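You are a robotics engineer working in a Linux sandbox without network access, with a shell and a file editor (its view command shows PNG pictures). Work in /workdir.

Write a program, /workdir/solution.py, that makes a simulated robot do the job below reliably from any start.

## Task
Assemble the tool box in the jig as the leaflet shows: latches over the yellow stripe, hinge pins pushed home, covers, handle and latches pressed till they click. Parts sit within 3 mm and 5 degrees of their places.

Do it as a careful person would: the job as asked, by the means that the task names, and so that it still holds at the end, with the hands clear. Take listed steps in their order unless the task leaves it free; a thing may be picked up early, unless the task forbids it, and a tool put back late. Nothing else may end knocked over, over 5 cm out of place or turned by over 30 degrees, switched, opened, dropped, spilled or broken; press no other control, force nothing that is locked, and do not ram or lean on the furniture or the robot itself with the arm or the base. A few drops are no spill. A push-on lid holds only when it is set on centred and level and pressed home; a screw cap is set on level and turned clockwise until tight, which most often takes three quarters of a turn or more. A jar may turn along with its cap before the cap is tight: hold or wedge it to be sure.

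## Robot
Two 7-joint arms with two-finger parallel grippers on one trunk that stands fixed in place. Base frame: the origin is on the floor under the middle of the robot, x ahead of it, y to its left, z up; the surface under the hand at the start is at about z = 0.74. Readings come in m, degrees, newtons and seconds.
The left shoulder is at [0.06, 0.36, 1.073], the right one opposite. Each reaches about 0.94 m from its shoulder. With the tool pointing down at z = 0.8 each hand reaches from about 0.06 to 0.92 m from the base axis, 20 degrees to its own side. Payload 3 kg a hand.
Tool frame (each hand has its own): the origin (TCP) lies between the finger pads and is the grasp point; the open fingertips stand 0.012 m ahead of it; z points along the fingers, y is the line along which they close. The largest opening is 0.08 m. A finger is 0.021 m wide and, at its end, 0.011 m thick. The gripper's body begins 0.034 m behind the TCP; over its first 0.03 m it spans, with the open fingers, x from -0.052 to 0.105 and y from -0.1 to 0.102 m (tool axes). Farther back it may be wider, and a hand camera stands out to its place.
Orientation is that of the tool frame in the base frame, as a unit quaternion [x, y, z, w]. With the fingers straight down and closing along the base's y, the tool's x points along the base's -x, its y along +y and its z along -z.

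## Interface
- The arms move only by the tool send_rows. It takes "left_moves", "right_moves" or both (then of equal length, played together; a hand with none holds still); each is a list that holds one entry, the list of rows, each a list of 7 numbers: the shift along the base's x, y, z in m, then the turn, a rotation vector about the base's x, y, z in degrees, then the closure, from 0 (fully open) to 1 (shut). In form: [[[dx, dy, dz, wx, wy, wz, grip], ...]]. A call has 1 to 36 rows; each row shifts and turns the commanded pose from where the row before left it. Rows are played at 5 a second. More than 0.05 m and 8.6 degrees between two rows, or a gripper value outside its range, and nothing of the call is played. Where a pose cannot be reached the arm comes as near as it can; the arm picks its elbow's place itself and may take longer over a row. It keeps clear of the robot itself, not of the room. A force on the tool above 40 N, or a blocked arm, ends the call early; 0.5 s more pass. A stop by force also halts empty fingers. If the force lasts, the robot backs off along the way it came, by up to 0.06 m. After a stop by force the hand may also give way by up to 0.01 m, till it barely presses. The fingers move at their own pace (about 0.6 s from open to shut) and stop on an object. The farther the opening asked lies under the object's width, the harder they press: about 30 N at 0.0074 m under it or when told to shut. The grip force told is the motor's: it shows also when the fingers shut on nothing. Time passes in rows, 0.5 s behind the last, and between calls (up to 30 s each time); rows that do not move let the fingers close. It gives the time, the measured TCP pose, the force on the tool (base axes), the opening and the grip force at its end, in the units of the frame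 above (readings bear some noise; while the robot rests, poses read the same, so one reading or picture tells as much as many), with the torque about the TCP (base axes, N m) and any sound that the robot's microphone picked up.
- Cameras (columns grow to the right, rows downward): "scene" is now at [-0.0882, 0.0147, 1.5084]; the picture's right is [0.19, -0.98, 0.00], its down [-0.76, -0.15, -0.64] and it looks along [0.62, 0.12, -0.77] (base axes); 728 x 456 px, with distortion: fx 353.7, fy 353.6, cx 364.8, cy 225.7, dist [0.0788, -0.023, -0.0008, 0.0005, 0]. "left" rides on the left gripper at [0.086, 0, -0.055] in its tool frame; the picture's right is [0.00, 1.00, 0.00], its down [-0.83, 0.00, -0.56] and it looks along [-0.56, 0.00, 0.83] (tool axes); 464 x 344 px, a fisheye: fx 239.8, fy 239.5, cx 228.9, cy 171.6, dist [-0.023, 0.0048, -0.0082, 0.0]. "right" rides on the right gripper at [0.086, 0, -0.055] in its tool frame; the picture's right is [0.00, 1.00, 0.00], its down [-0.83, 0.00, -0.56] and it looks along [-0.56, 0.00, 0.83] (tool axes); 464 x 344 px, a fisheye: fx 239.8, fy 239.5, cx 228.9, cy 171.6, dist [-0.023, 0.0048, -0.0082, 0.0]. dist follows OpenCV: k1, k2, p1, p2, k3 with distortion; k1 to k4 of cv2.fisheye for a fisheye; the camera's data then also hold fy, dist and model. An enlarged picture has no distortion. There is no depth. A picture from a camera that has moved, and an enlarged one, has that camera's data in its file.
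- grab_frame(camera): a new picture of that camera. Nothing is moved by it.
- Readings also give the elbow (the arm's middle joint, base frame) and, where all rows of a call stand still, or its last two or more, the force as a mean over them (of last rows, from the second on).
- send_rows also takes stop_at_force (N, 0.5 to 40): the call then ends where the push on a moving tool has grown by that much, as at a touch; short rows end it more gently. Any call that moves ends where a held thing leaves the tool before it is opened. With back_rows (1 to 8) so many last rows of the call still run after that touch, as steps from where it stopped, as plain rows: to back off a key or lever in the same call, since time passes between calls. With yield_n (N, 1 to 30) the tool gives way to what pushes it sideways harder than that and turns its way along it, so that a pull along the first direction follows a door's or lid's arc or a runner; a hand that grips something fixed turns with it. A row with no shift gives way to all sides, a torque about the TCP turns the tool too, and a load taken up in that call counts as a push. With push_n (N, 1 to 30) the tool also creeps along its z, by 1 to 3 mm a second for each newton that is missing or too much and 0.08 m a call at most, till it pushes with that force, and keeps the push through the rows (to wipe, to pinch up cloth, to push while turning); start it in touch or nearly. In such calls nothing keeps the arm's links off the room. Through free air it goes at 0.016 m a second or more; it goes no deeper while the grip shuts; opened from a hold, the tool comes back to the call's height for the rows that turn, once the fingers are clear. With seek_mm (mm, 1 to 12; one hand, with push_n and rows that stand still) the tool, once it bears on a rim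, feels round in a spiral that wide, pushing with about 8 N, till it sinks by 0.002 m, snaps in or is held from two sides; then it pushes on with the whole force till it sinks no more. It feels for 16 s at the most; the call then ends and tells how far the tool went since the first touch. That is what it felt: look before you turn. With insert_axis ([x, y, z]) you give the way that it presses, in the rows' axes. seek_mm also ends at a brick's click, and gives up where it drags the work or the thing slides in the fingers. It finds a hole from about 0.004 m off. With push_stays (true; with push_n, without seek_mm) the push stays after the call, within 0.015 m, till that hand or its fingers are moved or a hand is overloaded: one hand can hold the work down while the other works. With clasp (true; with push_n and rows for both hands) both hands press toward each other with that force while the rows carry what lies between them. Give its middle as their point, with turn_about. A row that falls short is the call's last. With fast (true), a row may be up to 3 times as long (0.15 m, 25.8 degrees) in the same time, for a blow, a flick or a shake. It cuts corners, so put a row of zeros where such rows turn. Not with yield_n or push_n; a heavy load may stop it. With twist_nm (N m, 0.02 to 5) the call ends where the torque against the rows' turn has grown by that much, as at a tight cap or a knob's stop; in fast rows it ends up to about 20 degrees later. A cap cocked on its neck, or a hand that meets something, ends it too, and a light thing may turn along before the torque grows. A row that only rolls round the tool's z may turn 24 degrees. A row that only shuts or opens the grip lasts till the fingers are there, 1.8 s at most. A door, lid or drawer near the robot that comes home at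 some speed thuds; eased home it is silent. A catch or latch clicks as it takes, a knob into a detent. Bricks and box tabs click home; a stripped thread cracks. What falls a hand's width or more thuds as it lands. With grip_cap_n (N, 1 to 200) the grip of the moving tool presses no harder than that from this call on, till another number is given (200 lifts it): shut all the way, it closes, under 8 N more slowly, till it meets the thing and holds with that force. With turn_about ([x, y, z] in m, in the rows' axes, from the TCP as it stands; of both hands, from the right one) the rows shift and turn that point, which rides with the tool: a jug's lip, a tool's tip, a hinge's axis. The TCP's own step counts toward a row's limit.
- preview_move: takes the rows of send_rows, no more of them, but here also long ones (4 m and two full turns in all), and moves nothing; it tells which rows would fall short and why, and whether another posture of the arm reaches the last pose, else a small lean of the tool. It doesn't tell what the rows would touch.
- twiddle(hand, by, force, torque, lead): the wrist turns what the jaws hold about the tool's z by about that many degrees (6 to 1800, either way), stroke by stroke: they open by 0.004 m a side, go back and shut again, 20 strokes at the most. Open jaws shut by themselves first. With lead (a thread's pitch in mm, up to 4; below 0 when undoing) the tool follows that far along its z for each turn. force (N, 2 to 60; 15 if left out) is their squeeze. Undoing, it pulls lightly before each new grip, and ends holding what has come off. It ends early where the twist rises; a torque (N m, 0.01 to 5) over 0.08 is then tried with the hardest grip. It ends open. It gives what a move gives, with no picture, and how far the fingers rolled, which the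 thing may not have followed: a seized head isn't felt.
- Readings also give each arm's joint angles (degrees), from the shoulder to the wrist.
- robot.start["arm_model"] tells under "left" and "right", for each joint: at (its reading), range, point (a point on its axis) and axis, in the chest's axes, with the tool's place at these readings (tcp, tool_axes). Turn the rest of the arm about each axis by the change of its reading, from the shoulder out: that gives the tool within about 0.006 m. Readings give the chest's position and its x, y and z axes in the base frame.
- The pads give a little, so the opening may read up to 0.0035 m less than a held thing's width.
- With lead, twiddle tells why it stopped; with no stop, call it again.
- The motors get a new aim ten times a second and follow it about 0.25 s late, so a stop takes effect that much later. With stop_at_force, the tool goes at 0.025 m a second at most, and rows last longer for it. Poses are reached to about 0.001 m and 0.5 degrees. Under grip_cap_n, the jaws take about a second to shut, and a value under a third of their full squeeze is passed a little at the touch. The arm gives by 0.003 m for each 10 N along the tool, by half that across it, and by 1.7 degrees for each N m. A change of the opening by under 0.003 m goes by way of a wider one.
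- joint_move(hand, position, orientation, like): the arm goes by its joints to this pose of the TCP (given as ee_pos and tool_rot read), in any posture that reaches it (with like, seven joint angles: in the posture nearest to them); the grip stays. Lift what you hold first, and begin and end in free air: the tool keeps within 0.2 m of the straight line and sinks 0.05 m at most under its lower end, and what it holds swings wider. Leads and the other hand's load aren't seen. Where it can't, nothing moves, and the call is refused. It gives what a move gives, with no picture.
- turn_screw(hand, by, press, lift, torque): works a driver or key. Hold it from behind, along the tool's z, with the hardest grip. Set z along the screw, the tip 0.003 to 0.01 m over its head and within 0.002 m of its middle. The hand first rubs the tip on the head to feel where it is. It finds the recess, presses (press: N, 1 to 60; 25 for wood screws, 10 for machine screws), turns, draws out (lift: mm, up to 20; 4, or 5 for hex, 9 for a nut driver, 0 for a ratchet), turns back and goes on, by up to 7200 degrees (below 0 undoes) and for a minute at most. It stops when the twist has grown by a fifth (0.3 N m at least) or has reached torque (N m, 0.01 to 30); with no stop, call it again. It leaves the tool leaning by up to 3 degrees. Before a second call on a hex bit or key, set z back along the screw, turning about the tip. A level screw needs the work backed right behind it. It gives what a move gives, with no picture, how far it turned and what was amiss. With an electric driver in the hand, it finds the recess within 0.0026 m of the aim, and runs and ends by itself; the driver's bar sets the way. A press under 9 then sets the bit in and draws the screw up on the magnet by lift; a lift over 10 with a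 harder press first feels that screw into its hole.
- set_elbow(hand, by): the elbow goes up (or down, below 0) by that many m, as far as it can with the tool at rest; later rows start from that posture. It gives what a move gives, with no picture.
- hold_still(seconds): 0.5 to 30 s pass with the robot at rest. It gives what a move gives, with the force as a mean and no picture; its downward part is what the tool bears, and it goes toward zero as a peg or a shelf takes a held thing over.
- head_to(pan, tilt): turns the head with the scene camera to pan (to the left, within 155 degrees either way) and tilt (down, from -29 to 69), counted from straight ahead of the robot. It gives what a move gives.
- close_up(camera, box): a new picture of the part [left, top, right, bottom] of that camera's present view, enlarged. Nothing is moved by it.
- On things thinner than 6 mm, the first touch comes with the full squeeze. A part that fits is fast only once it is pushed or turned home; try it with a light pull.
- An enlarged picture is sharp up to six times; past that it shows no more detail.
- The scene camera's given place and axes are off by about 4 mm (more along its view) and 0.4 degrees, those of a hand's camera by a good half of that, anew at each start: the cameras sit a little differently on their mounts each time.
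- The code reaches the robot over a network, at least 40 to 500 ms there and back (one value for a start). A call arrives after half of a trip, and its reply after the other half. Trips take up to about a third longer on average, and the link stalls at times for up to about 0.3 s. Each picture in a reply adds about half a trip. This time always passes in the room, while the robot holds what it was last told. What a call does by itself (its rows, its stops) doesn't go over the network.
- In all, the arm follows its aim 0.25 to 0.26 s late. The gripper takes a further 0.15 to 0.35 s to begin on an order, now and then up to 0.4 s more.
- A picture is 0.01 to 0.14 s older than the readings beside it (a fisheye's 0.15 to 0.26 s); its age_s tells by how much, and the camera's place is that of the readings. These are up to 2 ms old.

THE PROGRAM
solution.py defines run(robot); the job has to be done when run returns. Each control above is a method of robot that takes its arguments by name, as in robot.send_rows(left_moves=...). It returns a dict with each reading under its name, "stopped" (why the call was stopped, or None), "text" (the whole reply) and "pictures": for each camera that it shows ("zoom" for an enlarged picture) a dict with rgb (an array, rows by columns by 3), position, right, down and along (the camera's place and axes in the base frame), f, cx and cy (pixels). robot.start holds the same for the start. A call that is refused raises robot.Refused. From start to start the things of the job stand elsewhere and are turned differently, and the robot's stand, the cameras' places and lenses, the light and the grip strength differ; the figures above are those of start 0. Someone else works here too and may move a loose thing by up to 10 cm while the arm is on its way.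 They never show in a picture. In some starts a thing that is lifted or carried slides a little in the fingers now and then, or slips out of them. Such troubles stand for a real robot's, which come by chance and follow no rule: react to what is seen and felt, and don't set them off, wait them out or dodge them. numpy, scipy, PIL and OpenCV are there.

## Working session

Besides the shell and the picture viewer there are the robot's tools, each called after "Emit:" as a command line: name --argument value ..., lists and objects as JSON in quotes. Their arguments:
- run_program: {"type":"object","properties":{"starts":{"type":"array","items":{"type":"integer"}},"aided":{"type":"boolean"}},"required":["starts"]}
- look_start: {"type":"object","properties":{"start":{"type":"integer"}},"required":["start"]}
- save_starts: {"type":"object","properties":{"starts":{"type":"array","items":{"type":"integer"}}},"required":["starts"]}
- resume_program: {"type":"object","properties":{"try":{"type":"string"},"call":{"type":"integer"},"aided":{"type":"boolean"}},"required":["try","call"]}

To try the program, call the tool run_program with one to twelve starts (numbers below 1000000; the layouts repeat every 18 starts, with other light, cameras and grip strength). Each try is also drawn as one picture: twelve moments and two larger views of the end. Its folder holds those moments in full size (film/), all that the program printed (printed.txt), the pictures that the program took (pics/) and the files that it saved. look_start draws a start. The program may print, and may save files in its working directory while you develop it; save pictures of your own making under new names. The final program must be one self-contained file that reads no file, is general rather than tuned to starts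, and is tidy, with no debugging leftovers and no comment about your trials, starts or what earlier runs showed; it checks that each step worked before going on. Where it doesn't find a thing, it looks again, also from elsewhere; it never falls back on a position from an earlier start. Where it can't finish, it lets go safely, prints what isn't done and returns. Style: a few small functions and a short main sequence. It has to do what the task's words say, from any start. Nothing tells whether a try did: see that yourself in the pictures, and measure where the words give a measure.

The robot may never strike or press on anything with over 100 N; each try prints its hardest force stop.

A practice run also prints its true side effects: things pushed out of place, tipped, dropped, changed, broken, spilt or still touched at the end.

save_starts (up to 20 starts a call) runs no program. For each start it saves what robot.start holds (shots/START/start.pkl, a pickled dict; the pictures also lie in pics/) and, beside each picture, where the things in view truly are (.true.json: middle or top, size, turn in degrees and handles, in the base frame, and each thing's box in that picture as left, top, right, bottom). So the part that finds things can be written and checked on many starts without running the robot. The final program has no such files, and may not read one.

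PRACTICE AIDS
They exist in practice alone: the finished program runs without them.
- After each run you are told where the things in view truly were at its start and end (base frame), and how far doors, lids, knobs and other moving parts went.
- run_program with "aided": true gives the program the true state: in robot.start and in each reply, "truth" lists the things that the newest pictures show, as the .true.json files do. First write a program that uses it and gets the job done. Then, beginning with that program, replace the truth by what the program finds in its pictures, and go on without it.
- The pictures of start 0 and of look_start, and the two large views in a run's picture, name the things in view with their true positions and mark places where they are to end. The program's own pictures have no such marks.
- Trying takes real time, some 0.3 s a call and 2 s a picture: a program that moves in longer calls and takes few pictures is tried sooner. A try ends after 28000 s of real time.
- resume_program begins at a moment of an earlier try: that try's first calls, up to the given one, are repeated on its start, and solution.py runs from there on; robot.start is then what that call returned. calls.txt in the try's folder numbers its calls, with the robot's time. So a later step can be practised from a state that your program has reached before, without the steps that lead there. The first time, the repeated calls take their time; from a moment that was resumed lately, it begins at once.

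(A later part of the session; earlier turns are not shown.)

Emit:
run_program --starts '[1,2,8,10,11,12,14,15,16,17,21,27]'

```text
start 1: the program ran to its end; ended at 1227 s after 751 calls; force stops 0; side effects: none; picture: runs/023_start1/film.png
truly, at the start (base frame, m): tool box body middle [0.891, 0.481, 0.784], turned 36.0 degrees; small box lid middle [0.841, -0.314, 0.756], turned -116.0 degrees; divider middle [0.588, 0.287, 0.772], turned -90.0 degrees; divider middle [0.588, 0.243, 0.772], turned -90.0 degrees; parts cup middle [0.595, 0.492, 0.769], turned -5.0 degrees; parts cup middle [0.536, 0.384, 0.769], turned 159.0 degrees; parts cup middle [0.549, 0.597, 0.769], turned 14.0 degrees; parts cup middle [0.658, 0.396, 0.769], turned -90.0 degrees; hinge pin middle [0.575, 0.182, 0.765], turned -90.0 degrees; bit holder middle [0.623, -0.108, 0.747], turned -86.0 degrees; hinge pin middle [0.575, 0.138, 0.765], turned -90.0 degrees; bit holder middle [0.597, -0.162, 0.747], turned -88.0 degrees; compartment cover middle [0.571, -0.225, 0.75], turned -86.0 degrees; clip latch middle [0.642, 0.336, 0.747], turned 88.0 degrees; compartment cover middle [0.608, -0.352, 0.75], turned -102.0 degrees; clip latch middle [0.519, -0.061, 0.75], turned 160.0 degrees
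truly, at the end (base frame, m): tool box body middle [0.769, 0.1, 0.796], turned -90.0 degrees; small box lid middle [0.768, 0.1, 0.832], turned -90.0 degrees; divider middle [0.765, 0.057, 0.784], turned -90.0 degrees; divider middle [0.766, 0.143, 0.784], turned 90.0 degrees; parts cup middle [0.797, 0.186, 0.785], turned 90.0 degrees; parts cup middle [0.736, 0.187, 0.785], turned 90.0 degrees; parts cup middle [0.734, 0.013, 0.785], turned 90.0 degrees; parts cup middle [0.797, 0.013, 0.785], turned 90.0 degrees; hinge pin middle [0.839, 0.211, 0.832], turned -180.0 degrees; bit holder middle [0.765, 0.2, 0.833], turned -90.0 degrees; hinge pin middle [0.84, -0.011, 0.832], turned 0.0 degrees; bit holder middle [0.766, -0.001, 0.833], turned 90.0 degrees; compartment cover middle [0.765, 0.2, 0.854], turned -90.0 degrees; clip latch middle [0.693, 0.024, 0.832], turned -90.0 degrees; compartment cover middle [0.766, -0.001, 0.854], turned 90.0 degrees; clip latch middle [0.692, 0.174, 0.832], turned -90.0 degrees
212 the divider does not go in
527 the fingers did not close on the cover

start 2: the program ran to its end; ended at 1472 s after 819 calls; force stops 0; side effects: none; picture: runs/023_start2/film.png
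truly, at the start (base frame, m): tool box body middle [0.692, 0.39, 0.784], turned -122.0 degrees; small box lid middle [0.694, -0.417, 0.756], turned -135.0 degrees; divider middle [0.438, 0.187, 0.772], turned -90.0 degrees; divider middle [0.438, 0.143, 0.772], turned -90.0 degrees; parts cup middle [0.373, 0.448, 0.769], turned 88.0 degrees; parts cup middle [0.407, 0.302, 0.769], turned -90.0 degrees; parts cup middle [0.477, 0.407, 0.769], turned -77.0 degrees; parts cup middle [0.497, 0.273, 0.769], turned -81.0 degrees; hinge pin middle [0.425, 0.082, 0.765], turned -90.0 degrees; bit holder middle [0.6, -0.226, 0.747], turned -98.0 degrees; hinge pin middle [0.425, 0.038, 0.765], turned -90.0 degrees; bit holder middle [0.435, -0.257, 0.747], turned -105.0 degrees; compartment cover middle [0.455, -0.368, 0.75], turned -99.0 degrees; clip latch middle [0.499, 0.104, 0.747], turned 166.0 degrees; compartment cover middle [0.433, -0.516, 0.75], turned 122.0 degrees; clip latch middle [0.373, -0.134, 0.75], turned -175.0 degrees
truly, at the end (base frame, m): tool box body middle [0.62, 0.0, 0.796], turned -90.0 degrees; small box lid middle [0.618, -0.001, 0.832], turned -90.0 degrees; divider middle [0.616, 0.043, 0.784], turned -90.0 degrees; divider middle [0.615, -0.043, 0.784], turned -90.0 degrees; parts cup middle [0.585, 0.088, 0.785], turned 90.0 degrees; parts cup middle [0.647, 0.088, 0.785], turned -90.0 degrees; parts cup middle [0.584, -0.087, 0.785], turned -90.0 degrees; parts cup middle [0.647, -0.087, 0.785], turned 90.0 degrees; hinge pin middle [0.69, -0.112, 0.832], turned 1.0 degrees; bit holder middle [0.616, -0.101, 0.833], turned -90.0 degrees; hinge pin middle [0.69, 0.111, 0.832], turned -179.0 degrees; bit holder middle [0.615,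 0.099, 0.833], turned 90.0 degrees; compartment cover middle [0.616, 0.1, 0.854], turned 90.0 degrees; clip latch middle [0.543, 0.074, 0.832], turned -90.0 degrees; compartment cover middle [0.616, -0.101, 0.854], turned 90.0 degrees; clip latch middle [0.543, -0.076, 0.832], turned -90.0 degrees
142 the body is not where it was
189 the body is not between the fingers as it was
384 the handle is not where it was
423 the fingers met something beside the handle

start 8: the program ran to its end; ended at 1459 s after 848 calls; force stops 0; side effects: none; picture: runs/023_start8/film.png
truly, at the start (base frame, m): tool box body middle [0.808, 0.328, 0.784], turned -76.0 degrees; small box lid middle [0.788, -0.432, 0.756], turned 79.0 degrees; divider middle [0.588, 0.187, 0.772], turned -90.0 degrees; divider middle [0.588, 0.143, 0.772], turned -90.0 degrees; parts cup middle [0.599, 0.501, 0.769], turned -98.0 degrees; parts cup middle [0.529, 0.292, 0.769], turned -29.0 degrees; parts cup middle [0.615, 0.4, 0.769], turned -78.0 degrees; parts cup middle [0.638, 0.265, 0.769], turned -108.0 degrees; hinge pin middle [0.575, 0.082, 0.765], turned -90.0 degrees; bit holder middle [0.576, -0.213, 0.747], turned 90.0 degrees; hinge pin middle [0.575, 0.038, 0.765], turned -90.0 degrees; bit holder middle [0.582, -0.284, 0.747], turned -87.0 degrees; compartment cover middle [0.582, -0.356, 0.75], turned -86.0 degrees; clip latch middle [0.742, -0.163, 0.757], turned -28.0 degrees; compartment cover middle [0.583, -0.493, 0.75], turned 108.0 degrees; clip latch middle [0.596, -0.122, 0.75], turned -23.0 degrees
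truly, at the end (base frame, m): tool box body middle [0.769, 0.0, 0.796], turned -90.0 degrees; small box lid middle [0.768, 0.001, 0.832], turned -90.0 degrees; divider middle [0.766, -0.043, 0.784], turned -90.0 degrees; divider middle [0.766, 0.044, 0.784], turned 90.0 degrees; parts cup middle [0.796, 0.087, 0.785], turned 90.0 degrees; parts cup middle [0.736, 0.086, 0.785], turned 90.0 degrees; parts cup middle [0.736, -0.088, 0.785], turned 90.0 degrees; parts cup middle [0.797, -0.088, 0.785], turned 90.0 degrees; hinge pin middle [0.84, -0.111, 0.832], turned 0.0 degrees; bit holder middle [0.766, 0.101, 0.833], turned -90.0 degrees; hinge pin middle [0.839, 0.112, 0.832], turned -179.0 degrees; bit holder middle [0.766, -0.099, 0.833], turned 90.0 degrees; compartment cover middle [0.765, 0.101, 0.854], turned 90.0 degrees; clip latch middle [0.693, -0.074, 0.832], turned -90.0 degrees; compartment cover middle [0.766, -0.099, 0.854], turned -90.0 degrees; clip latch middle [0.692, 0.076, 0.832], turned -89.0 degrees
463 the fingers met something beside the pin
509 the fingers met something beside the pin

start 10: the program ran to its end; ended at 1501 s after 807 calls; force stops 0; side effects: none; picture: runs/023_start10/film.png
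truly, at the start (base frame, m): tool box body middle [0.802, 0.258, 0.784], turned -95.0 degrees; small box lid middle [0.772, -0.42, 0.756], turned -91.0 degrees; divider middle [0.588, 0.087, 0.772], turned -90.0 degrees; divider middle [0.588, 0.043, 0.772], turned -90.0 degrees; parts cup middle [0.57, 0.431, 0.769], turned -29.0 degrees; parts cup middle [0.546, 0.279, 0.769], turned 8.0 degrees; parts cup middle [0.647, 0.317, 0.769], turned -106.0 degrees; parts cup middle [0.645, 0.215, 0.769], turned -86.0 degrees; hinge pin middle [0.575, -0.018, 0.765], turned -90.0 degrees; bit holder middle [0.585, -0.302, 0.747], turned -108.0 degrees; hinge pin middle [0.575, -0.062, 0.765], turned -90.0 degrees; bit holder middle [0.59, -0.36, 0.747], turned -87.0 degrees; compartment cover middle [0.573, -0.438, 0.75], turned -104.0 degrees; clip latch middle [0.748, -0.266, 0.755], turned -89.0 degrees; compartment cover middle [0.657, -0.657, 0.75], turned 58.0 degrees; clip latch middle [0.513, -0.057, 0.747], turned -36.0 degrees
truly, at the end (base frame, m): tool box body middle [0.769, -0.101, 0.796], turned -90.0 degrees; small box lid middle [0.767, -0.101, 0.832], turned -90.0 degrees; divider middle [0.765, -0.144, 0.784], turned -90.0 degrees; divider middle [0.765, -0.058, 0.784], turned 90.0 degrees; parts cup middle [0.734, -0.015, 0.785], turned 90.0 degrees; parts cup middle [0.796, -0.014, 0.785], turned -90.0 degrees; parts cup middle [0.734, -0.188, 0.785], turned 90.0 degrees; parts cup middle [0.796, -0.188, 0.785], turned -90.0 degrees; hinge pin middle [0.888, 0.092, 0.744], turned 137.0 degrees; bit holder middle [0.585, -0.302, 0.747], turned -108.0 degrees; hinge pin middle [0.839, 0.08, 0.75], turned 170.0 degrees; bit holder middle [0.59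, -0.36, 0.747], turned -87.0 degrees; compartment cover middle [0.573, -0.438, 0.75], turned -104.0 degrees; clip latch middle [0.539, 0.159, 0.747], turned -90.0 degrees; compartment cover middle [0.657, -0.657, 0.75], turned 58.0 degrees; clip latch middle [0.719, 0.209, 0.747], turned -60.0 degrees
318 the fingers met something beside the latch
395 the fingers met something beside the pin
435 the fingers met something beside the pin
477 the fingers met something beside the pin
557 the pin does not sit in its place
662 the pin does not sit in its place
696 the pin cannot be gripped
729 the pin cannot be gripped
765 the pin cannot be gripped
799 the pin cannot be gripped
Stopped because the pin cannot be gripped. Not done: pin, pin, holder, holder, cover, cover, handle, latch, latch.

start 11: the program ran to its end; ended at 1065 s after 602 calls; force stops 0; side effects: none; picture: runs/023_start11/film.png
truly, at the start (base frame, m): tool box body middle [0.692, 0.537, 0.784], turned 98.0 degrees; small box lid middle [0.739, -0.279, 0.756], turned -12.0 degrees; divider middle [0.438, 0.287, 0.772], turned -90.0 degrees; divider middle [0.438, 0.243, 0.772], turned -90.0 degrees; parts cup middle [0.41, 0.598, 0.769], turned 8.0 degrees; parts cup middle [0.383, 0.391, 0.769], turned 121.0 degrees; parts cup middle [0.523, 0.522, 0.769], turned -103.0 degrees; parts cup middle [0.55, 0.351, 0.769], turned -93.0 degrees; hinge pin middle [0.425, 0.182, 0.765], turned -90.0 degrees; bit holder middle [0.514, -0.135, 0.747], turned 160.0 degrees; hinge pin middle [0.425, 0.138, 0.765], turned -90.0 degrees; bit holder middle [0.534, -0.294, 0.747], turned 164.0 degrees; compartment cover middle [0.413, -0.231, 0.75], turned -91.0 degrees; clip latch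 middle [0.468, -0.016, 0.747], turned 38.0 degrees; compartment cover middle [0.424, -0.371, 0.75], turned 147.0 degrees; clip latch middle [0.342, 0.059, 0.747], turned -83.0 degrees
truly, at the end (base frame, m): tool box body middle [0.62, 0.101, 0.796], turned -90.0 degrees; small box lid middle [0.618, 0.1, 0.832], turned -90.0 degrees; divider middle [0.616, 0.058, 0.784], turned 90.0 degrees; divider middle [0.616, 0.144, 0.784], turned -90.0 degrees; parts cup middle [0.647, 0.188, 0.785], turned 90.0 degrees; parts cup middle [0.585, 0.188, 0.785], turned 90.0 degrees; parts cup middle [0.585, 0.013, 0.785], turned -90.0 degrees; parts cup middle [0.647, 0.013, 0.785], turned 90.0 degrees; hinge pin middle [0.69, 0.212, 0.832], turned -179.0 degrees; bit holder middle [0.616, 0.0, 0.833], turned -90.0 degrees; hinge pin middle [0.69, -0.011, 0.832], turned 0.0 degrees; bit holder middle [0.616, 0.201, 0.833], turned -90.0 degrees; compartment cover middle [0.616, 0.201, 0.854], turned 90.0 degrees; clip latch middle [0.543, 0.175, 0.832], turned -91.0 degrees; compartment cover middle [0.616, 0.0, 0.854], turned 90.0 degrees; clip latch middle [0.543, 0.025, 0.832], turned -90.0 degrees

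start 12: the program ran to its end; ended at 856 s after 539 calls; force stops 0; side effects: none; picture: runs/023_start12/film.png
truly, at the start (base frame, m): tool box body middle [0.715, 0.418, 0.784], turned 138.0 degrees; small box lid middle [0.613, -0.259, 0.756], turned -89.0 degrees; divider middle [0.438, 0.237, 0.772], turned -90.0 degrees; divider middle [0.438, 0.193, 0.772], turned -90.0 degrees; parts cup middle [0.462, 0.453, 0.769], turned -85.0 degrees; parts cup middle [0.393, 0.335, 0.769], turned -84.0 degrees; parts cup middle [0.444, 0.584, 0.769], turned 78.0 degrees; parts cup middle [0.498, 0.345, 0.769], turned -61.0 degrees; hinge pin middle [0.425, 0.132, 0.765], turned -90.0 degrees; bit holder middle [0.425, -0.124, 0.747], turned 116.0 degrees; hinge pin middle [0.425, 0.088, 0.765], turned -90.0 degrees; bit holder middle [0.348, -0.113, 0.747], turned -175.0 degrees; compartment cover middle [0.465, -0.279, 0.75], turned -172.0 degrees; clip latch middle [0.379, -0.266, 0.747], turned 93.0 degrees; compartment cover middle [0.424, -0.455, 0.75], turned 129.0 degrees; clip latch middle [0.352, 0.112, 0.747], turned -87.0 degrees
truly, at the end (base frame, m): tool box body middle [0.62, 0.05, 0.796], turned -90.0 degrees; small box lid middle [0.618, 0.051, 0.832], turned -90.0 degrees; divider middle [0.616, 0.008, 0.784], turned -90.0 degrees; divider middle [0.616, 0.094, 0.784], turned -90.0 degrees; parts cup middle [0.584, 0.137, 0.785], turned -90.0 degrees; parts cup middle [0.647, 0.139, 0.785], turned -90.0 degrees; parts cup middle [0.584, -0.036, 0.785], turned 90.0 degrees; parts cup middle [0.647, -0.036, 0.785], turned 90.0 degrees; hinge pin middle [0.689, 0.162, 0.832], turned 179.0 degrees; bit holder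 middle [0.616, -0.049, 0.833], turned 90.0 degrees; hinge pin middle [0.69, -0.061, 0.832], turned 0.0 degrees; bit holder middle [0.616, 0.151, 0.833], turned -90.0 degrees; compartment cover middle [0.616, 0.151, 0.854], turned 90.0 degrees; clip latch middle [0.543, -0.024, 0.832], turned -90.0 degrees; compartment cover middle [0.616, -0.049, 0.854], turned 90.0 degrees; clip latch middle [0.543, 0.126, 0.832], turned -90.0 degrees

start 14: the program ran to its end; ended at 296 s after 155 calls; force stops 10, the hardest at 55 N; side effects: tb latch1 is still touched; picture: runs/023_start14/film.png
truly, at the start (base frame, m): tool box body middle [0.729, 0.303, 0.784], turned -89.0 degrees; small box lid middle [0.819, -0.398, 0.756], turned -83.0 degrees; divider middle [0.538, 0.137, 0.772], turned -90.0 degrees; divider middle [0.538, 0.093, 0.772], turned -90.0 degrees; parts cup middle [0.568, 0.462, 0.769], turned 74.0 degrees; parts cup middle [0.493, 0.285, 0.769], turned -67.0 degrees; parts cup middle [0.589, 0.345, 0.769], turned -82.0 degrees; parts cup middle [0.595, 0.236, 0.769], turned -82.0 degrees; hinge pin middle [0.525, 0.032, 0.765], turned -90.0 degrees; bit holder middle [0.522, -0.284, 0.747], turned -47.0 degrees; hinge pin middle [0.525, -0.012, 0.765], turned -90.0 degrees; bit holder middle [0.464, -0.071, 0.747], turned -173.0 degrees; compartment cover middle [0.608, -0.39, 0.75], turned -102.0 degrees; clip latch middle [0.824, -0.082, 0.754], turned 45.0 degrees; compartment cover middle [0.519, -0.57, 0.75], turned 152.0 degrees; clip latch middle [0.808, -0.165, 0.758], turned 103.0 degrees
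truly, at the end (base frame, m): tool box body middle [0.729, 0.303, 0.784], turned -89.0 degrees; small box lid middle [0.819, -0.398, 0.756], turned -83.0 degrees; divider middle [0.538, 0.137, 0.772], turned -90.0 degrees; divider middle [0.538, 0.093, 0.772], turned -90.0 degrees; parts cup middle [0.568, 0.462, 0.769], turned 74.0 degrees; parts cup middle [0.493, 0.285, 0.769], turned -67.0 degrees; parts cup middle [0.589, 0.345, 0.769], turned -82.0 degrees; parts cup middle [0.595, 0.236, 0.769], turned -82.0 degrees; hinge pin middle [0.525, 0.032, 0.765], turned -90.0 degrees; bit holder middle [0.522, -0.284, 0.747], turned -47.0 degrees; hinge pin middle [0.525, -0.012, 0.765], turned -90.0 degrees; bit holder middle [0.464, -0.071, 0.747], turned -173.0 degrees; compartment cover middle [0.608, -0.39, 0.75], turned -102.0 degrees; clip latch middle [0.824, -0.082, 0.754], turned 45.0 degrees; compartment cover middle [0.519, -0.57, 0.75], turned 152.0 degrees; clip latch middle [0.805, -0.166, 0.757], turned 103.0 degrees
125 the right hand did not get where it was going
127 the right hand did not get where it was going
132 the right hand did not get where it was going
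134 the right hand did not get where it was going
139 the right hand did not get where it was going
141 the right hand did not get where it was going
146 the right hand did not get where it was going
148 the right hand did not get where it was going
153 the right hand did not get where it was going
Stopped because the right hand did not get where it was going. Not done: body, divider, divider, yellow cup, yellow cup, red cup, red cup, lid, pin, pin, holder, holder, cover, cover, handle, latch, latch.
155 the right hand did not get where it was going

start 15: the program ran to its end; ended at 1784 s after 1101 calls; force stops 0; side effects: none; picture: runs/023_start15/film.png
truly, at the start (base frame, m): tool box body middle [0.724, 0.26, 0.784], turned -85.0 degrees; small box lid middle [0.664, -0.373, 0.756], turned -94.0 degrees; divider middle [0.488, 0.137, 0.772], turned -90.0 degrees; divider middle [0.488, 0.093, 0.772], turned -90.0 degrees; parts cup middle [0.434, 0.31, 0.769], turned -91.0 degrees; parts cup middle [0.451, 0.197, 0.769], turned 179.0 degrees; parts cup middle [0.497, 0.503, 0.769], turned 153.0 degrees; parts cup middle [0.57, 0.319, 0.769], turned -111.0 degrees; hinge pin middle [0.475, 0.032, 0.765], turned -90.0 degrees; bit holder middle [0.488, -0.232, 0.747], turned -83.0 degrees; hinge pin middle [0.475, -0.012, 0.765], turned -90.0 degrees; bit holder middle [0.504, -0.315, 0.747], turned -79.0 degrees; compartment cover middle [0.475, -0.394, 0.75], turned -95.0 degrees; clip latch middle [0.539, -0.011, 0.747], turned 5.0 degrees; compartment cover middle [0.468, -0.576, 0.75], turned 143.0 degrees; clip latch middle [0.405, -0.059, 0.749], turned 104.0 degrees
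truly, at the end (base frame, m): tool box body middle [0.67, -0.05, 0.796], turned -90.0 degrees; small box lid middle [0.669, -0.05, 0.832], turned -90.0 degrees; divider middle [0.666, -0.007, 0.784], turned -90.0 degrees; divider middle [0.666, -0.093, 0.784], turned -90.0 degrees; parts cup middle [0.636, 0.037, 0.785], turned -90.0 degrees; parts cup middle [0.697, 0.038, 0.785], turned -90.0 degrees; parts cup middle [0.634, -0.136, 0.785], turned -90.0 degrees; parts cup middle [0.697, -0.137, 0.785], turned 90.0 degrees; hinge pin middle [0.74, 0.061, 0.832], turned -179.0 degrees; bit holder middle [0.666, 0.05, 0.833], turned 90.0 degrees; hinge pin middle [0.74, -0.161, 0.832], turned 0.0 degrees; bit holder middle [0.666, -0.15, 0.833], turned -90.0 degrees; compartment cover middle [0.666, 0.05, 0.854], turned 90.0 degrees; clip latch middle [0.593, -0.125, 0.832], turned -90.0 degrees; compartment cover middle [0.666, -0.15, 0.854], turned 90.0 degrees; clip latch middle [0.593, 0.025, 0.832], turned -90.0 degrees
113 the body is not where it was
656 the latch has not clicked
704 the latch has not clicked
751 the latch has not clicked
801 the latch has not clicked
848 the latch has not clicked
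898 the latch has not clicked
946 the latch has not clicked
997 the latch has not clicked

start 16: the program ran to its end; ended at 1121 s after 606 calls; force stops 0; side effects: none; picture: runs/023_start16/film.png
truly, at the start (base frame, m): tool box body middle [0.815, 0.286, 0.784], turned 69.0 degrees; small box lid middle [0.741, -0.478, 0.756], turned 179.0 degrees; divider middle [0.538, 0.087, 0.772], turned -90.0 degrees; divider middle [0.538, 0.043, 0.772], turned -90.0 degrees; parts cup middle [0.501, 0.371, 0.769], turned -79.0 degrees; parts cup middle [0.515, 0.189, 0.769], turned -64.0 degrees; parts cup middle [0.613, 0.318, 0.769], turned -104.0 degrees; parts cup middle [0.625, 0.179, 0.769], turned -101.0 degrees; hinge pin middle [0.525, -0.018, 0.765], turned -90.0 degrees; bit holder middle [0.576, -0.197, 0.747], turned -149.0 degrees; hinge pin middle [0.525, -0.062, 0.765], turned -90.0 degrees; bit holder middle [0.574, -0.358, 0.747], turned -84.0 degrees; compartment cover middle [0.504, -0.423, 0.75], turned 93.0 degrees; clip latch middle [0.706, -0.3, 0.747], turned -88.0 degrees; compartment cover middle [0.54, -0.563, 0.75], turned 162.0 degrees; clip latch middle [0.45, -0.019, 0.747], turned -101.0 degrees
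truly, at the end (base frame, m): tool box body middle [0.72, -0.1, 0.796], turned -90.0 degrees; small box lid middle [0.718, -0.1, 0.832], turned -90.0 degrees; divider middle [0.716, -0.057, 0.784], turned -90.0 degrees; divider middle [0.716, -0.143, 0.784], turned -90.0 degrees; parts cup middle [0.685, -0.014, 0.785], turned 90.0 degrees; parts cup middle [0.747, -0.012, 0.785], turned -90.0 degrees; parts cup middle [0.687, -0.188, 0.785], turned 90.0 degrees; parts cup middle [0.747, -0.186, 0.785], turned -90.0 degrees; hinge pin middle [0.79, 0.011, 0.832], turned -179.0 degrees; bit holder middle [0.716, -0.201, 0.833], turned -90.0 degrees; hinge pin middle [0.79, -0.211, 0.832], turned -1.0 degrees; bit holder middle [0.716, 0.0, 0.833], turned 90.0 degrees; compartment cover middle [0.716, 0.0, 0.854], turned -90.0 degrees; clip latch middle [0.643, -0.175, 0.832], turned -90.0 degrees; compartment cover middle [0.716, -0.201, 0.854], turned -90.0 degrees; clip latch middle [0.643, -0.025, 0.832], turned -91.0 degrees

start 17: the program ran to its end; ended at 1227 s after 593 calls; force stops 0; side effects: none; picture: runs/023_start17/film.png
truly, at the start (base frame, m): tool box body middle [0.805, 0.333, 0.784], turned -177.0 degrees; small box lid middle [0.715, -0.452, 0.756], turned -81.0 degrees; divider middle [0.488, 0.137, 0.772], turned -90.0 degrees; divider middle [0.488, 0.093, 0.772], turned -90.0 degrees; parts cup middle [0.608, 0.23, 0.769], turned 90.0 degrees; parts cup middle [0.532, 0.492, 0.769], turned 165.0 degrees; parts cup middle [0.446, 0.359, 0.769], turned -107.0 degrees; parts cup middle [0.481, 0.249, 0.769], turned -150.0 degrees; hinge pin middle [0.475, 0.032, 0.765], turned -90.0 degrees; bit holder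 middle [0.421, -0.017, 0.747], turned -142.0 degrees; hinge pin middle [0.475, -0.012, 0.765], turned -90.0 degrees; bit holder middle [0.464, -0.556, 0.747], turned -87.0 degrees; compartment cover middle [0.468, -0.388, 0.75], turned -88.0 degrees; clip latch middle [0.78, -0.211, 0.753], turned 29.0 degrees; compartment cover middle [0.524, -0.483, 0.75], turned -84.0 degrees; clip latch middle [0.56, -0.3, 0.747], turned -125.0 degrees
truly, at the end (base frame, m): tool box body middle [0.67, -0.05, 0.796], turned -90.0 degrees; small box lid middle [0.668, -0.05, 0.832], turned -90.0 degrees; divider middle [0.666, -0.007, 0.784], turned -90.0 degrees; divider middle [0.666, -0.093, 0.784], turned -90.0 degrees; parts cup middle [0.697, 0.037, 0.785], turned -90.0 degrees; parts cup middle [0.634, 0.037, 0.785], turned 90.0 degrees; parts cup middle [0.636, -0.138, 0.785], turned 90.0 degrees; parts cup middle [0.697, -0.137, 0.785], turned 90.0 degrees; hinge pin middle [0.74, 0.061, 0.832], turned -179.0 degrees; bit holder middle [0.665, -0.15, 0.833], turned 90.0 degrees; hinge pin middle [0.74, -0.161, 0.832], turned 1.0 degrees; compartment cover middle [0.665, -0.15, 0.854], turned -90.0 degrees; clip latch middle [0.592, -0.125, 0.832], turned -90.0 degrees; compartment cover middle [0.666, 0.05, 0.854], turned 90.0 degrees; clip latch middle [0.593, 0.025, 0.832], turned -90.0 degrees; short handle middle [0.665, -0.05, 0.851], turned -90.0 degrees

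start 21: the program ran to its end; ended at 1667 s after 963 calls; force stops 0; side effects: none; picture: runs/023_start21/film.png
truly, at the start (base frame, m): tool box body middle [0.747, 0.329, 0.784], turned -88.0 degrees; small box lid middle [0.927, -0.348, 0.756], turned 137.0 degrees; divider middle [0.538, 0.187, 0.772], turned -90.0 degrees; divider middle [0.538, 0.143, 0.772], turned -90.0 degrees; parts cup middle [0.493, 0.503, 0.769], turned -119.0 degrees; parts cup middle [0.498, 0.264, 0.769], turned 16.0 degrees; parts cup middle [0.594, 0.446, 0.769], turned 2.0 degrees; parts cup middle [0.612, 0.3, 0.769], turned -99.0 degrees; hinge pin middle [0.525, 0.082, 0.765], turned -90.0 degrees; bit holder middle [0.598, 0.057, 0.747], turned -2.0 degrees; hinge pin middle [0.525, 0.038, 0.765], turned -90.0 degrees; bit holder middle [0.623, -0.217, 0.747], turned 28.0 degrees; compartment cover middle [0.582, -0.345, 0.75], turned -89.0 degrees; clip latch middle [0.578, -0.05, 0.747], turned -123.0 degrees; compartment cover middle [0.542, -0.526, 0.75], turned -11.0 degrees; clip latch middle [0.573, -0.133, 0.747], turned 90.0 degrees
truly, at the end (base frame, m): tool box body middle [0.72, 0.0, 0.796], turned -90.0 degrees; small box lid middle [0.719, 0.0, 0.832], turned -90.0 degrees; divider middle [0.716, -0.043, 0.784], turned -90.0 degrees; divider middle [0.716, 0.043, 0.784], turned 90.0 degrees; parts cup middle [0.685, 0.087, 0.785], turned -90.0 degrees; parts cup middle [0.746, 0.086, 0.785], turned -90.0 degrees; parts cup middle [0.684, -0.087, 0.785], turned 90.0 degrees; parts cup middle [0.746, -0.088, 0.785], turned 90.0 degrees; hinge pin middle [0.79, 0.111, 0.832], turned -179.0 degrees; bit holder middle [0.716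, -0.1, 0.833], turned 90.0 degrees; hinge pin middle [0.79, -0.111, 0.832], turned -1.0 degrees; bit holder middle [0.716, 0.1, 0.833], turned -90.0 degrees; compartment cover middle [0.716, 0.1, 0.854], turned 90.0 degrees; clip latch middle [0.643, -0.075, 0.832], turned -90.0 degrees; compartment cover middle [0.716, -0.1, 0.854], turned -90.0 degrees; clip latch middle [0.643, 0.075, 0.832], turned -91.0 degrees
112 the holder is not where it was
325 the divider does not go in
464 the divider has slipped out of the fingers
510 the divider is not where it was

start 27: the program ran to its end; ended at 1063 s after 674 calls; force stops 0; side effects: none; picture: runs/023_start27/film.png
truly, at the start (base frame, m): tool box body middle [0.787, 0.496, 0.784], turned 68.0 degrees; small box lid middle [0.719, -0.22, 0.756], turned -90.0 degrees; divider middle [0.538, 0.287, 0.772], turned -90.0 degrees; divider middle [0.538, 0.243, 0.772], turned -90.0 degrees; parts cup middle [0.557, 0.648, 0.769], turned -147.0 degrees; parts cup middle [0.504, 0.414, 0.769], turned -179.0 degrees; parts cup middle [0.549, 0.511, 0.769], turned -126.0 degrees; parts cup middle [0.609, 0.403, 0.769], turned -79.0 degrees; hinge pin middle [0.525, 0.182, 0.765], turned -90.0 degrees; bit holder middle [0.514, 0.103, 0.747], turned 89.0 degrees; hinge pin middle [0.525, 0.138, 0.765], turned -90.0 degrees; bit holder middle [0.544, -0.162, 0.747], turned -102.0 degrees; compartment cover middle [0.545, -0.262, 0.75], turned -79.0 degrees; clip latch middle [0.517, -0.087, 0.747], turned -6.0 degrees; compartment cover middle [0.63, -0.416, 0.75], turned 94.0 degrees; clip latch middle [0.474, 0.004, 0.75], turned -12.0 degrees
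truly, at the end (base frame, m): tool box body middle [0.719, 0.1, 0.796], turned -90.0 degrees; small box lid middle [0.717, 0.099, 0.832], turned -90.0 degrees; divider middle [0.715, 0.056, 0.784], turned 90.0 degrees; divider middle [0.716, 0.143, 0.784], turned -90.0 degrees; parts cup middle [0.746, 0.188, 0.785], turned 90.0 degrees; parts cup middle [0.685, 0.188, 0.785], turned 90.0 degrees; parts cup middle [0.683, 0.012, 0.785], turned 90.0 degrees; parts cup middle [0.745, 0.012, 0.785], turned 90.0 degrees; hinge pin middle [0.789, 0.21, 0.832], turned -180.0 degrees; bit holder middle [0.714, -0.001, 0.833], turned 90.0 degrees; hinge pin middle [0.788, -0.012, 0.832], turned 0.0 degrees; bit holder middle [0.715, 0.2, 0.833], turned 90.0 degrees; compartment cover middle [0.715, 0.199, 0.854], turned 89.0 degrees; clip latch middle [0.642, 0.175, 0.832], turned -91.0 degrees; compartment cover middle [0.714, -0.001, 0.854], turned -90.0 degrees; clip latch middle [0.641, 0.025, 0.832], turned -91.0 degrees
515 the fingers met something beside the latch
```

```bash
cd /workdir; ls; wc -l src/*.py; ls tries 2>/dev/null | tail -20; cat dev/lg.sh
```

```text
dev
pics
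runs
shots
solution.py
src
start0
tr.py
  200 src/a_geometry.py
   85 src/b_models.py
  193 src/c_fit.py
  195 src/d_motion.py
  232 src/e_find.py
  112 src/f_kinds.py
  296 src/g_bench.py
  199 src/h_plan.py
  316 src/i_work.py
   67 src/j_main.py
 1895 total
#!/bin/bash
# lg.sh run [from-call] : condensed log
awk -v a=${2:-0} -v b=${3:-99999} '$1+0>=a && $1+0<=b' /workdir/runs/$1*/log.txt | grep -v "^ *File\|^    [a-z~^ ]\|Traceback\|^$" | sed -e 's/stopped in row/row/; s/ ([a-z]* hand)//; s/the force on the tool changed by as much as was asked.*com[a-z ]*/TOUCH/; s/  */ /g; s/\[ /[/g; s/ \]/]/g; s/\. / /g; s/\.\]/]/g' | cut -c1-${W:-200}
```

```bash
cd /workdir; cat src/a_geometry.py src/b_models.py
```

```text
"""Assembles the small tool box in its jig. Lengths are in mm and angles in degrees throughout.

Every part has a measured model. The head camera finds the parts by colour and outline; the hand
cameras then fit the models' edges, on the table, between the fingers and at their place in the box.
"""
from collections import namedtuple
from contextlib import suppress
from copy import copy
from functools import cached_property, lru_cache
from itertools import product

import cv2
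import numpy as np
from scipy.optimize import least_squares
from scipy.spatial.transform import Rotation

# ---------------------------------------------------------------- poses (4 x 4 matrices)

X, Y, Z = np.eye(3)


def shift(x=0.0, y=0.0, z=0.0):
    pose = np.eye(4)
    pose[:3, 3] = x, y, z
    return pose


def turn(x=0.0, y=0.0, z=0.0):
    pose = np.eye(4)
    pose[:3, :3] = cv2.Rodrigues(np.radians([float(x), float(y), float(z)]))[0]
    return pose


def nudge(six):
    return shift(*six[:3]) @ turn(*six[3:])


def six_of(pose):
    return np.r_[pose[:3, 3], Rotation.from_matrix(pose[:3, :3]).as_rotvec(degrees=True)]


def inv(pose):
    return np.linalg.inv(pose)


def place_of(pose, points):
    return np.asarray(points, float) @ pose[:3, :3].T + pose[:3, 3]


def unit(v):
    return v / (np.linalg.norm(v, axis=-1, keepdims=True) + 1e-12)


def apart(pose, other, point=(0, 0, 0)):
    """The distance between two poses at this point, and the angle between them."""
    return (np.linalg.norm(place_of(pose, point) - place_of(other, point)),
            np.linalg.norm(six_of(inv(pose) @ other)[3:]))


def yaw_of(pose):
    return np.degrees(np.arctan2(pose[1, 0], pose[0, 0]))


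def wrap(angle):
    return (angle + 180) % 360 - 180


# ---------------------------------------------------------------- models


class Solid:
    """A convex outline in two axes, drawn out along the third from low to high."""

    def __init__(self, outline, axis, low, high, bevel=0.4, smooth=False, marked=True):
        outline = np.array(outline, float)
        order = np.argsort([k for k in range(3) if k != axis] + [axis])
        n = len(outline)
        self.corners = np.vstack([np.c_[outline, [end] * n] for end in sorted((low, high))])[:, order]
        along = np.roll(outline, -1, 0) - outline
        out = unit(np.c_[along[:, 1], -along[:, 0]])
        out *= np.sign(np.sum(out * (outline - outline.mean(0)), 1))[:, None]
        self.normals = np.vstack([np.c_[out, [0] * n], [[0, 0, -1], [0, 0, 1]]])[:, order]
        self.offsets = (self.normals @ self.corners.T).max(1)
        self.edges = []
        for i in range(n if marked else 0):
            j = (i + 1) % n
            self.edges += [(i, j, i, n, bevel, False), (n + i, n + j, i, n + 1, bevel, False),
                           (j, n + j, i, j, 0 if smooth else bevel, smooth)]


DIRECTIONS = unit(np.array([v for v in product(range(-2, 3), repeat=3) if max(map(abs, v)) == 2]))


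class Ball:
    """A sphere, as points on it and the planes that touch it there."""

    def __init__(self, centre, radius):
        self.corners, self.edges = centre + radius * DIRECTIONS, []
        self.normals, self.offsets = DIRECTIONS, DIRECTIONS @ centre + radius


def block(xs, ys, zs, **look):
    return Solid([(xs[0], ys[0]), (xs[1], ys[0]), (xs[1], ys[1]), (xs[0], ys[1])], 2, *zs, **look)


def rod(axis, centre, radius, low, high, **look):
    angles = np.arange(16) * np.pi / 8
    outline = np.array(centre) + radius * np.c_[np.cos(angles), np.sin(angles)]
    return Solid(outline, axis, low, high, smooth=True, **look)


def both(half):
    return -half, half


def tray(half_x, half_y, zs, wall, taper=0.0, rim=1.0, foot=1.0):
    """A floor and four walls that lean out by the taper. Only the walls' long edges are marked."""
    def profile(half, s):
        return [(s * (half - inset), z) for inset, z in
                ((taper, zs[0]), (taper + wall, zs[0]), (wall, zs[1]), (0, zs[1]))]
    solids = [block(both(half_x - taper - wall), both(half_y - taper - wall), (zs[0], zs[0] + wall), marked=False)]
    for s, (axis, length, half) in product((-1, 1), ((0, half_x, half_y), (1, half_y, half_x))):
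        solids.append(Solid(profile(half, s), axis, *both(length - wall - taper), bevel=rim))
        solids[-1].edges = [(*edge[:4], foot if k == 3 else rim, False) for k, edge in enumerate(solids[-1].edges[2::3]) if k]
    for s, t in product((-1, 1), repeat=2):
        x, y = half_x - wall - taper, half_y - wall - taper
        solids.append(Solid(np.array([(x - 1, y + wall), (x + wall, y - 1), (x, y - 1), (x - 1, y)]) * (s, t), 2, *zs,
                            marked=False))
    return solids


class Model:
    """Convex solids, with points along their edges for fitting and over their faces for clearance."""

    def __init__(self, solids, colour=None, step=3.0, least=1):
        self.solids, self.colour = solids, colour
        self.corners = np.vstack([s.corners for s in solids])
        self.middle = (self.corners.min(0) + self.corners.max(0)) / 2
        self.radius = np.linalg.norm(self.corners - self.middle, axis=1).max()
        self.half = np.ptp(self.corners, axis=0) / 2
        self.normals = np.vstack([s.normals for s in solids])
        self.offsets = np.concatenate([s.offsets for s in solids])
        self.firsts = np.cumsum([0] + [len(s.offsets) for s in solids[:-1]])
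        marks = []
        for s in solids:
            for a, b, f, g, bevel, smooth in s.edges:
                along = s.corners[b] - s.corners[a]
                count = max(least, int(np.linalg.norm(along) / step + 0.37))
                marks += [np.r_[s.corners[a] + along * (k + 0.5) / count, unit(along), s.normals[f], s.normals[g],
                                bevel, smooth] for k in range(count)]
        self.marks = np.array(marks).reshape(-1, 14)
        self.points = np.vstack([self.corners, self.marks[:, :3]])
        self.free = (self.gaps(self.marks[:, :3]) < 0.05).sum(1) < 2

    def gaps(self, points):
        """How far each point lies outside each solid."""
        return np.maximum.reduceat(points @ self.normals.T - self.offsets, self.firsts, axis=1)

    def crossed(self, starts, ends):
        """Which of these straight lines pass through a solid."""
        above = starts @ self.normals.T - self.offsets
        rate = (ends - starts) @ self.normals.T
        at = -above / np.where(np.abs(rate) < 1e-9, 1e-9, rate)
        enter = np.maximum.reduceat(np.where(rate <= -1e-9, at, 0.0), self.firsts, axis=1)
        leave = np.minimum.reduceat(np.where(rate > -1e-9, at, 1.0), self.firsts, axis=1)
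        return (np.maximum(enter, 0) < np.minimum(leave, 1)).any(1)

    def edge_points(self, eye, chosen):
        """Where the chosen marks on the bevelled edges appear from the eye, and their outward directions."""
        point, along, first, second = (self.marks[chosen, k:k + 3] for k in (0, 3, 6, 9))
        bevel, sight = self.marks[chosen, 12:13], unit(eye - point)
        out = unit(np.cross(along, sight))
        out *= np.where(np.sum(out * (first + second), 1) < 0, -1, 1)[:, None]
        facing = np.c_[np.sum(first * sight, 1), np.sum(second * sight, 1)] > 0
        outline = facing[:, 0] ^ facing[:, 1]
        axis = point - bevel * (first + second) / (1 + np.sum(first * second, 1))[:, None]
        return axis + bevel * np.where(outline[:, None], out, unit(first + second)), out, facing.sum(1)

    def seen_from(self, eye):
        """The marks in sight, and for each whether it is a crease (0), an inner (1) or an outer outline (2)."""
        chosen = np.flatnonzero(self.free)
        _, out, faces = self.edge_points(eye, chosen)
        keep = (faces == 1) | ((faces == 2) & (self.marks[chosen, 13] == 0))
        chosen, out, faces = chosen[keep], out[keep], faces[keep]
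        beside = self.marks[chosen, :3] + 0.3 * out * (faces == 1)[:, None]
        near = beside + 0.5 * unit(eye - beside)
        keep = ~self.crossed(near, eye)
        backed = self.crossed(near + 0.7 * out, near + 0.7 * out + 3 * (near - eye))
        return chosen[keep], np.where(faces == 2, 0, np.where(backed, 1, 2))[keep]


def clearance(model, pose, others, most=15.0):
    """The least gap between the model and the others, up to most."""
    for other, at in others:
        relative = inv(at) @ pose
        if np.linalg.norm(place_of(relative, model.middle) - other.middle) < model.radius + other.radius + most:
            for solid, points in ((other, place_of(relative, model.points)), (model, place_of(inv(relative), other.points))):
                near = (np.abs(points - solid.middle) < solid.half + most).all(1)
                most = solid.gaps(points[near]).min(initial=most)
    return most


# A part's frame: x to the box's right, y to its back (the hinge), z up, the origin under its middle.
SIDES = (-1, 1)
CORNERS = list(product(SIDES, SIDES))
TABLE_Z = 740.0


def jig_blocks():
    def profile(inner, s):
        return np.array([(inner, 0), (inner + 10, 0), (inner + 10, 18), (inner + 5, 18), (inner, 13)]) * (s, 1)
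    return [solid for s, t in CORNERS for solid in (Solid(profile(130.8, s), 1, t * 36, t * 58),
                                                    Solid(profile(65.85, t), 0, s * 103, s * 125))]


def body_solids():
    solids = tray(130, 65, (0, 68), 2.5, 1) + [block(both(126), both(61), (0, 4), marked=False)]
    for s in SIDES:
        solids += [block((s * x, s * (x + 10)), (65.5, 82.6), (58.5, 89)) for x in (87, 115)]
        solids += [block((s * 57, s * 93), (-65, -74.5), (49, 53), bevel=0.8)]
        solids += [block((s * 43 + k * 1.8, s * 43 + k * 4.9), (t * 62.5, t * 57.3), (4, 45)) for k, t in CORNERS]
    return solids


def lid_solids():
    solids = tray(130, 65, (4, 32), 2.5) + [block(both(127), both(62), (0, 7.5), marked=False)]
    for s in SIDES:
        solids += [block((s * 71, s * 73.6), both(62.5), (7, 32), bevel=0.8),
                   block((s * 99, s * 113.7), (65, 82.2), (7.5, 24.5)), rod(0, (-72.8, 22.3), 2.9, s * 54.5, s * 96)]
        solids += [block((s * x, s * (x + 3.7)), (-65, -77.5), (13.5, 26.7)) for x in (50.8, 96)]
    for s, t in CORNERS:
        solids += [rod(2, (s * 100.8, t * 36.3), 2.7, 7, 17, bevel=0),
                   block((s * 45.3 + t * 10.45, s * 45.3 + t * 13), both(14.2), (7, 19.5), bevel=0.8),
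                   block((s * 34.85, s * 55.75), (t * 11.5, t * 14.2), (7, 19.5), bevel=0.8)]
    return solids


PALM = Solid([(-20, -34), (20, -34), (32, -75), (32, -125), (-32, -125), (-32, -75)], 1, -103, 103)


@lru_cache(maxsize=None)
def hand_model(opening):
    """The room that a hand takes up."""
    fingers = [block(both(half), (s * opening / 2, s * (opening / 2 + thick)), zs)
               for s in SIDES for half, thick, zs in ((10.5, 11, (-4, 12)), (11.7, 21, (-34, -4)))]
    camera = Solid([(98, -46), (114, -69), (90, -86), (28, -110), (28, -92), (74, -62)], 1, -18, 18)
    back = Solid([(-20, -40), (-52, -40), (-64, -54), (-64, -90), (-20, -90)], 1, -22, 22)
    bulges = [Ball((0, s * 51, -76.3), 53) for s in SIDES]
    return Model([*fingers, *bulges, PALM, camera, back, rod(2, (0, 0), 55, -290, -125)], step=5)


@lru_cache(maxsize=None)
def hand_as_seen(opening):
    """What a hand hides from the cameras."""
    finger = [[(0, 12), (11, 12), (12.5, -6), (0, -6)], [(6, -6), (12.5, -6), (26, -34), (26, -40), (6, -40)]]
    return Model([PALM] + [Solid((np.array(piece) + (opening / 2, 0)) * (s, 1), 0, -10.5, 10.5)
                           for s in SIDES for piece in finger], step=50)


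JIG = Model(jig_blocks(), "red")
PLATE = Model([block(both(154.3), both(87.5), (-12, 0))], step=6)
STRIPE = Model([block(both(100), (-87, -72), (-1, 0.2))], "yellow")
BODY = Model(body_solids(), "dark", 4)
LID = Model(lid_solids(), "lime")
DIVIDER = Model([block(both(1.5), both(61.3), (0, 56), bevel=0.2)], "orange", 6, 7)
CUPS = {colour: Model(tray(38.2, 30.2, (0, 50.4), 2, 3) + [
    Solid([(-25, 2), (25, 2), (28, 50.4), (11.5, 58.3), (-11.5, 58.3), (-28, 50.4)], 0, -1.25, 1.25)], colour)
    for colour in ("yellow", "red")}
HOLDER = Model([block(both(11), both(46), (0, 14), bevel=0.1)], "blue")
COVER = Model([block(both(29.5), both(64.5), (5, 7.8), bevel=1), block(both(25), both(60), (0, 5)),
               block(both(5.8), both(25.5), (7.8, 21), bevel=1.2)], "green")
HANDLE = Model([block(both(54.5), both(10.6), (34.6, 49), bevel=2.5)]
               + [block((s * 35, s * 55), both(11), (0, 34.6), bevel=1.2) for s in SIDES], "dark")
# The pin's origin is under its head and its shaft runs along x; the latch's is the top of its front face.
PIN = Model([rod(0, (0, 0), 5.5, -12, 0, bevel=1), rod(0, (0, 0), 2.1, 0, 40, bevel=1)], "red", 2)
PIN_HEAD = Model(PIN.solids[:1], "red", 2)
LATCH = Model([block(both(20), ys, zs, bevel=0.6) for ys, zs in (
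    ((0, 3.7), (-59.8, 0)), ((3.7, 13.6), (-21.5, -17)), ((10.2, 13.6), (-29.7, -21.5)))], "red", 2)
PIN_BLOCK = Model([block(both(35), both(16), (0, 37))], "dark")
PIN_HEADS = Model([rod(1, (s * 22, 25.8), 5.5, -31, -19, bevel=1) for s in SIDES], "red", 2)
RACK = Model([block(both(31), both(30), (0, 4))]
             + [block((s * 22 + t * 1.8, s * 22 + t * 6), both(30), (4, 18)) for s, t in CORNERS], "dark")
RAIL = Model([block(both(64.6), both(17), (0, 5), bevel=0.6), block(both(62.5), both(2.5), (5, 45), bevel=0.6)])
LEAFLET = Model([Solid([(0, 0), (148.5, 257), (152, 255), (4, 0)], 0, -210, 210)], "pale", 12)
FINISHED_BOX = Model([block(both(139), (-82, 83), (0, 100)), block(both(55), both(11), (100, 122))], step=6)
```

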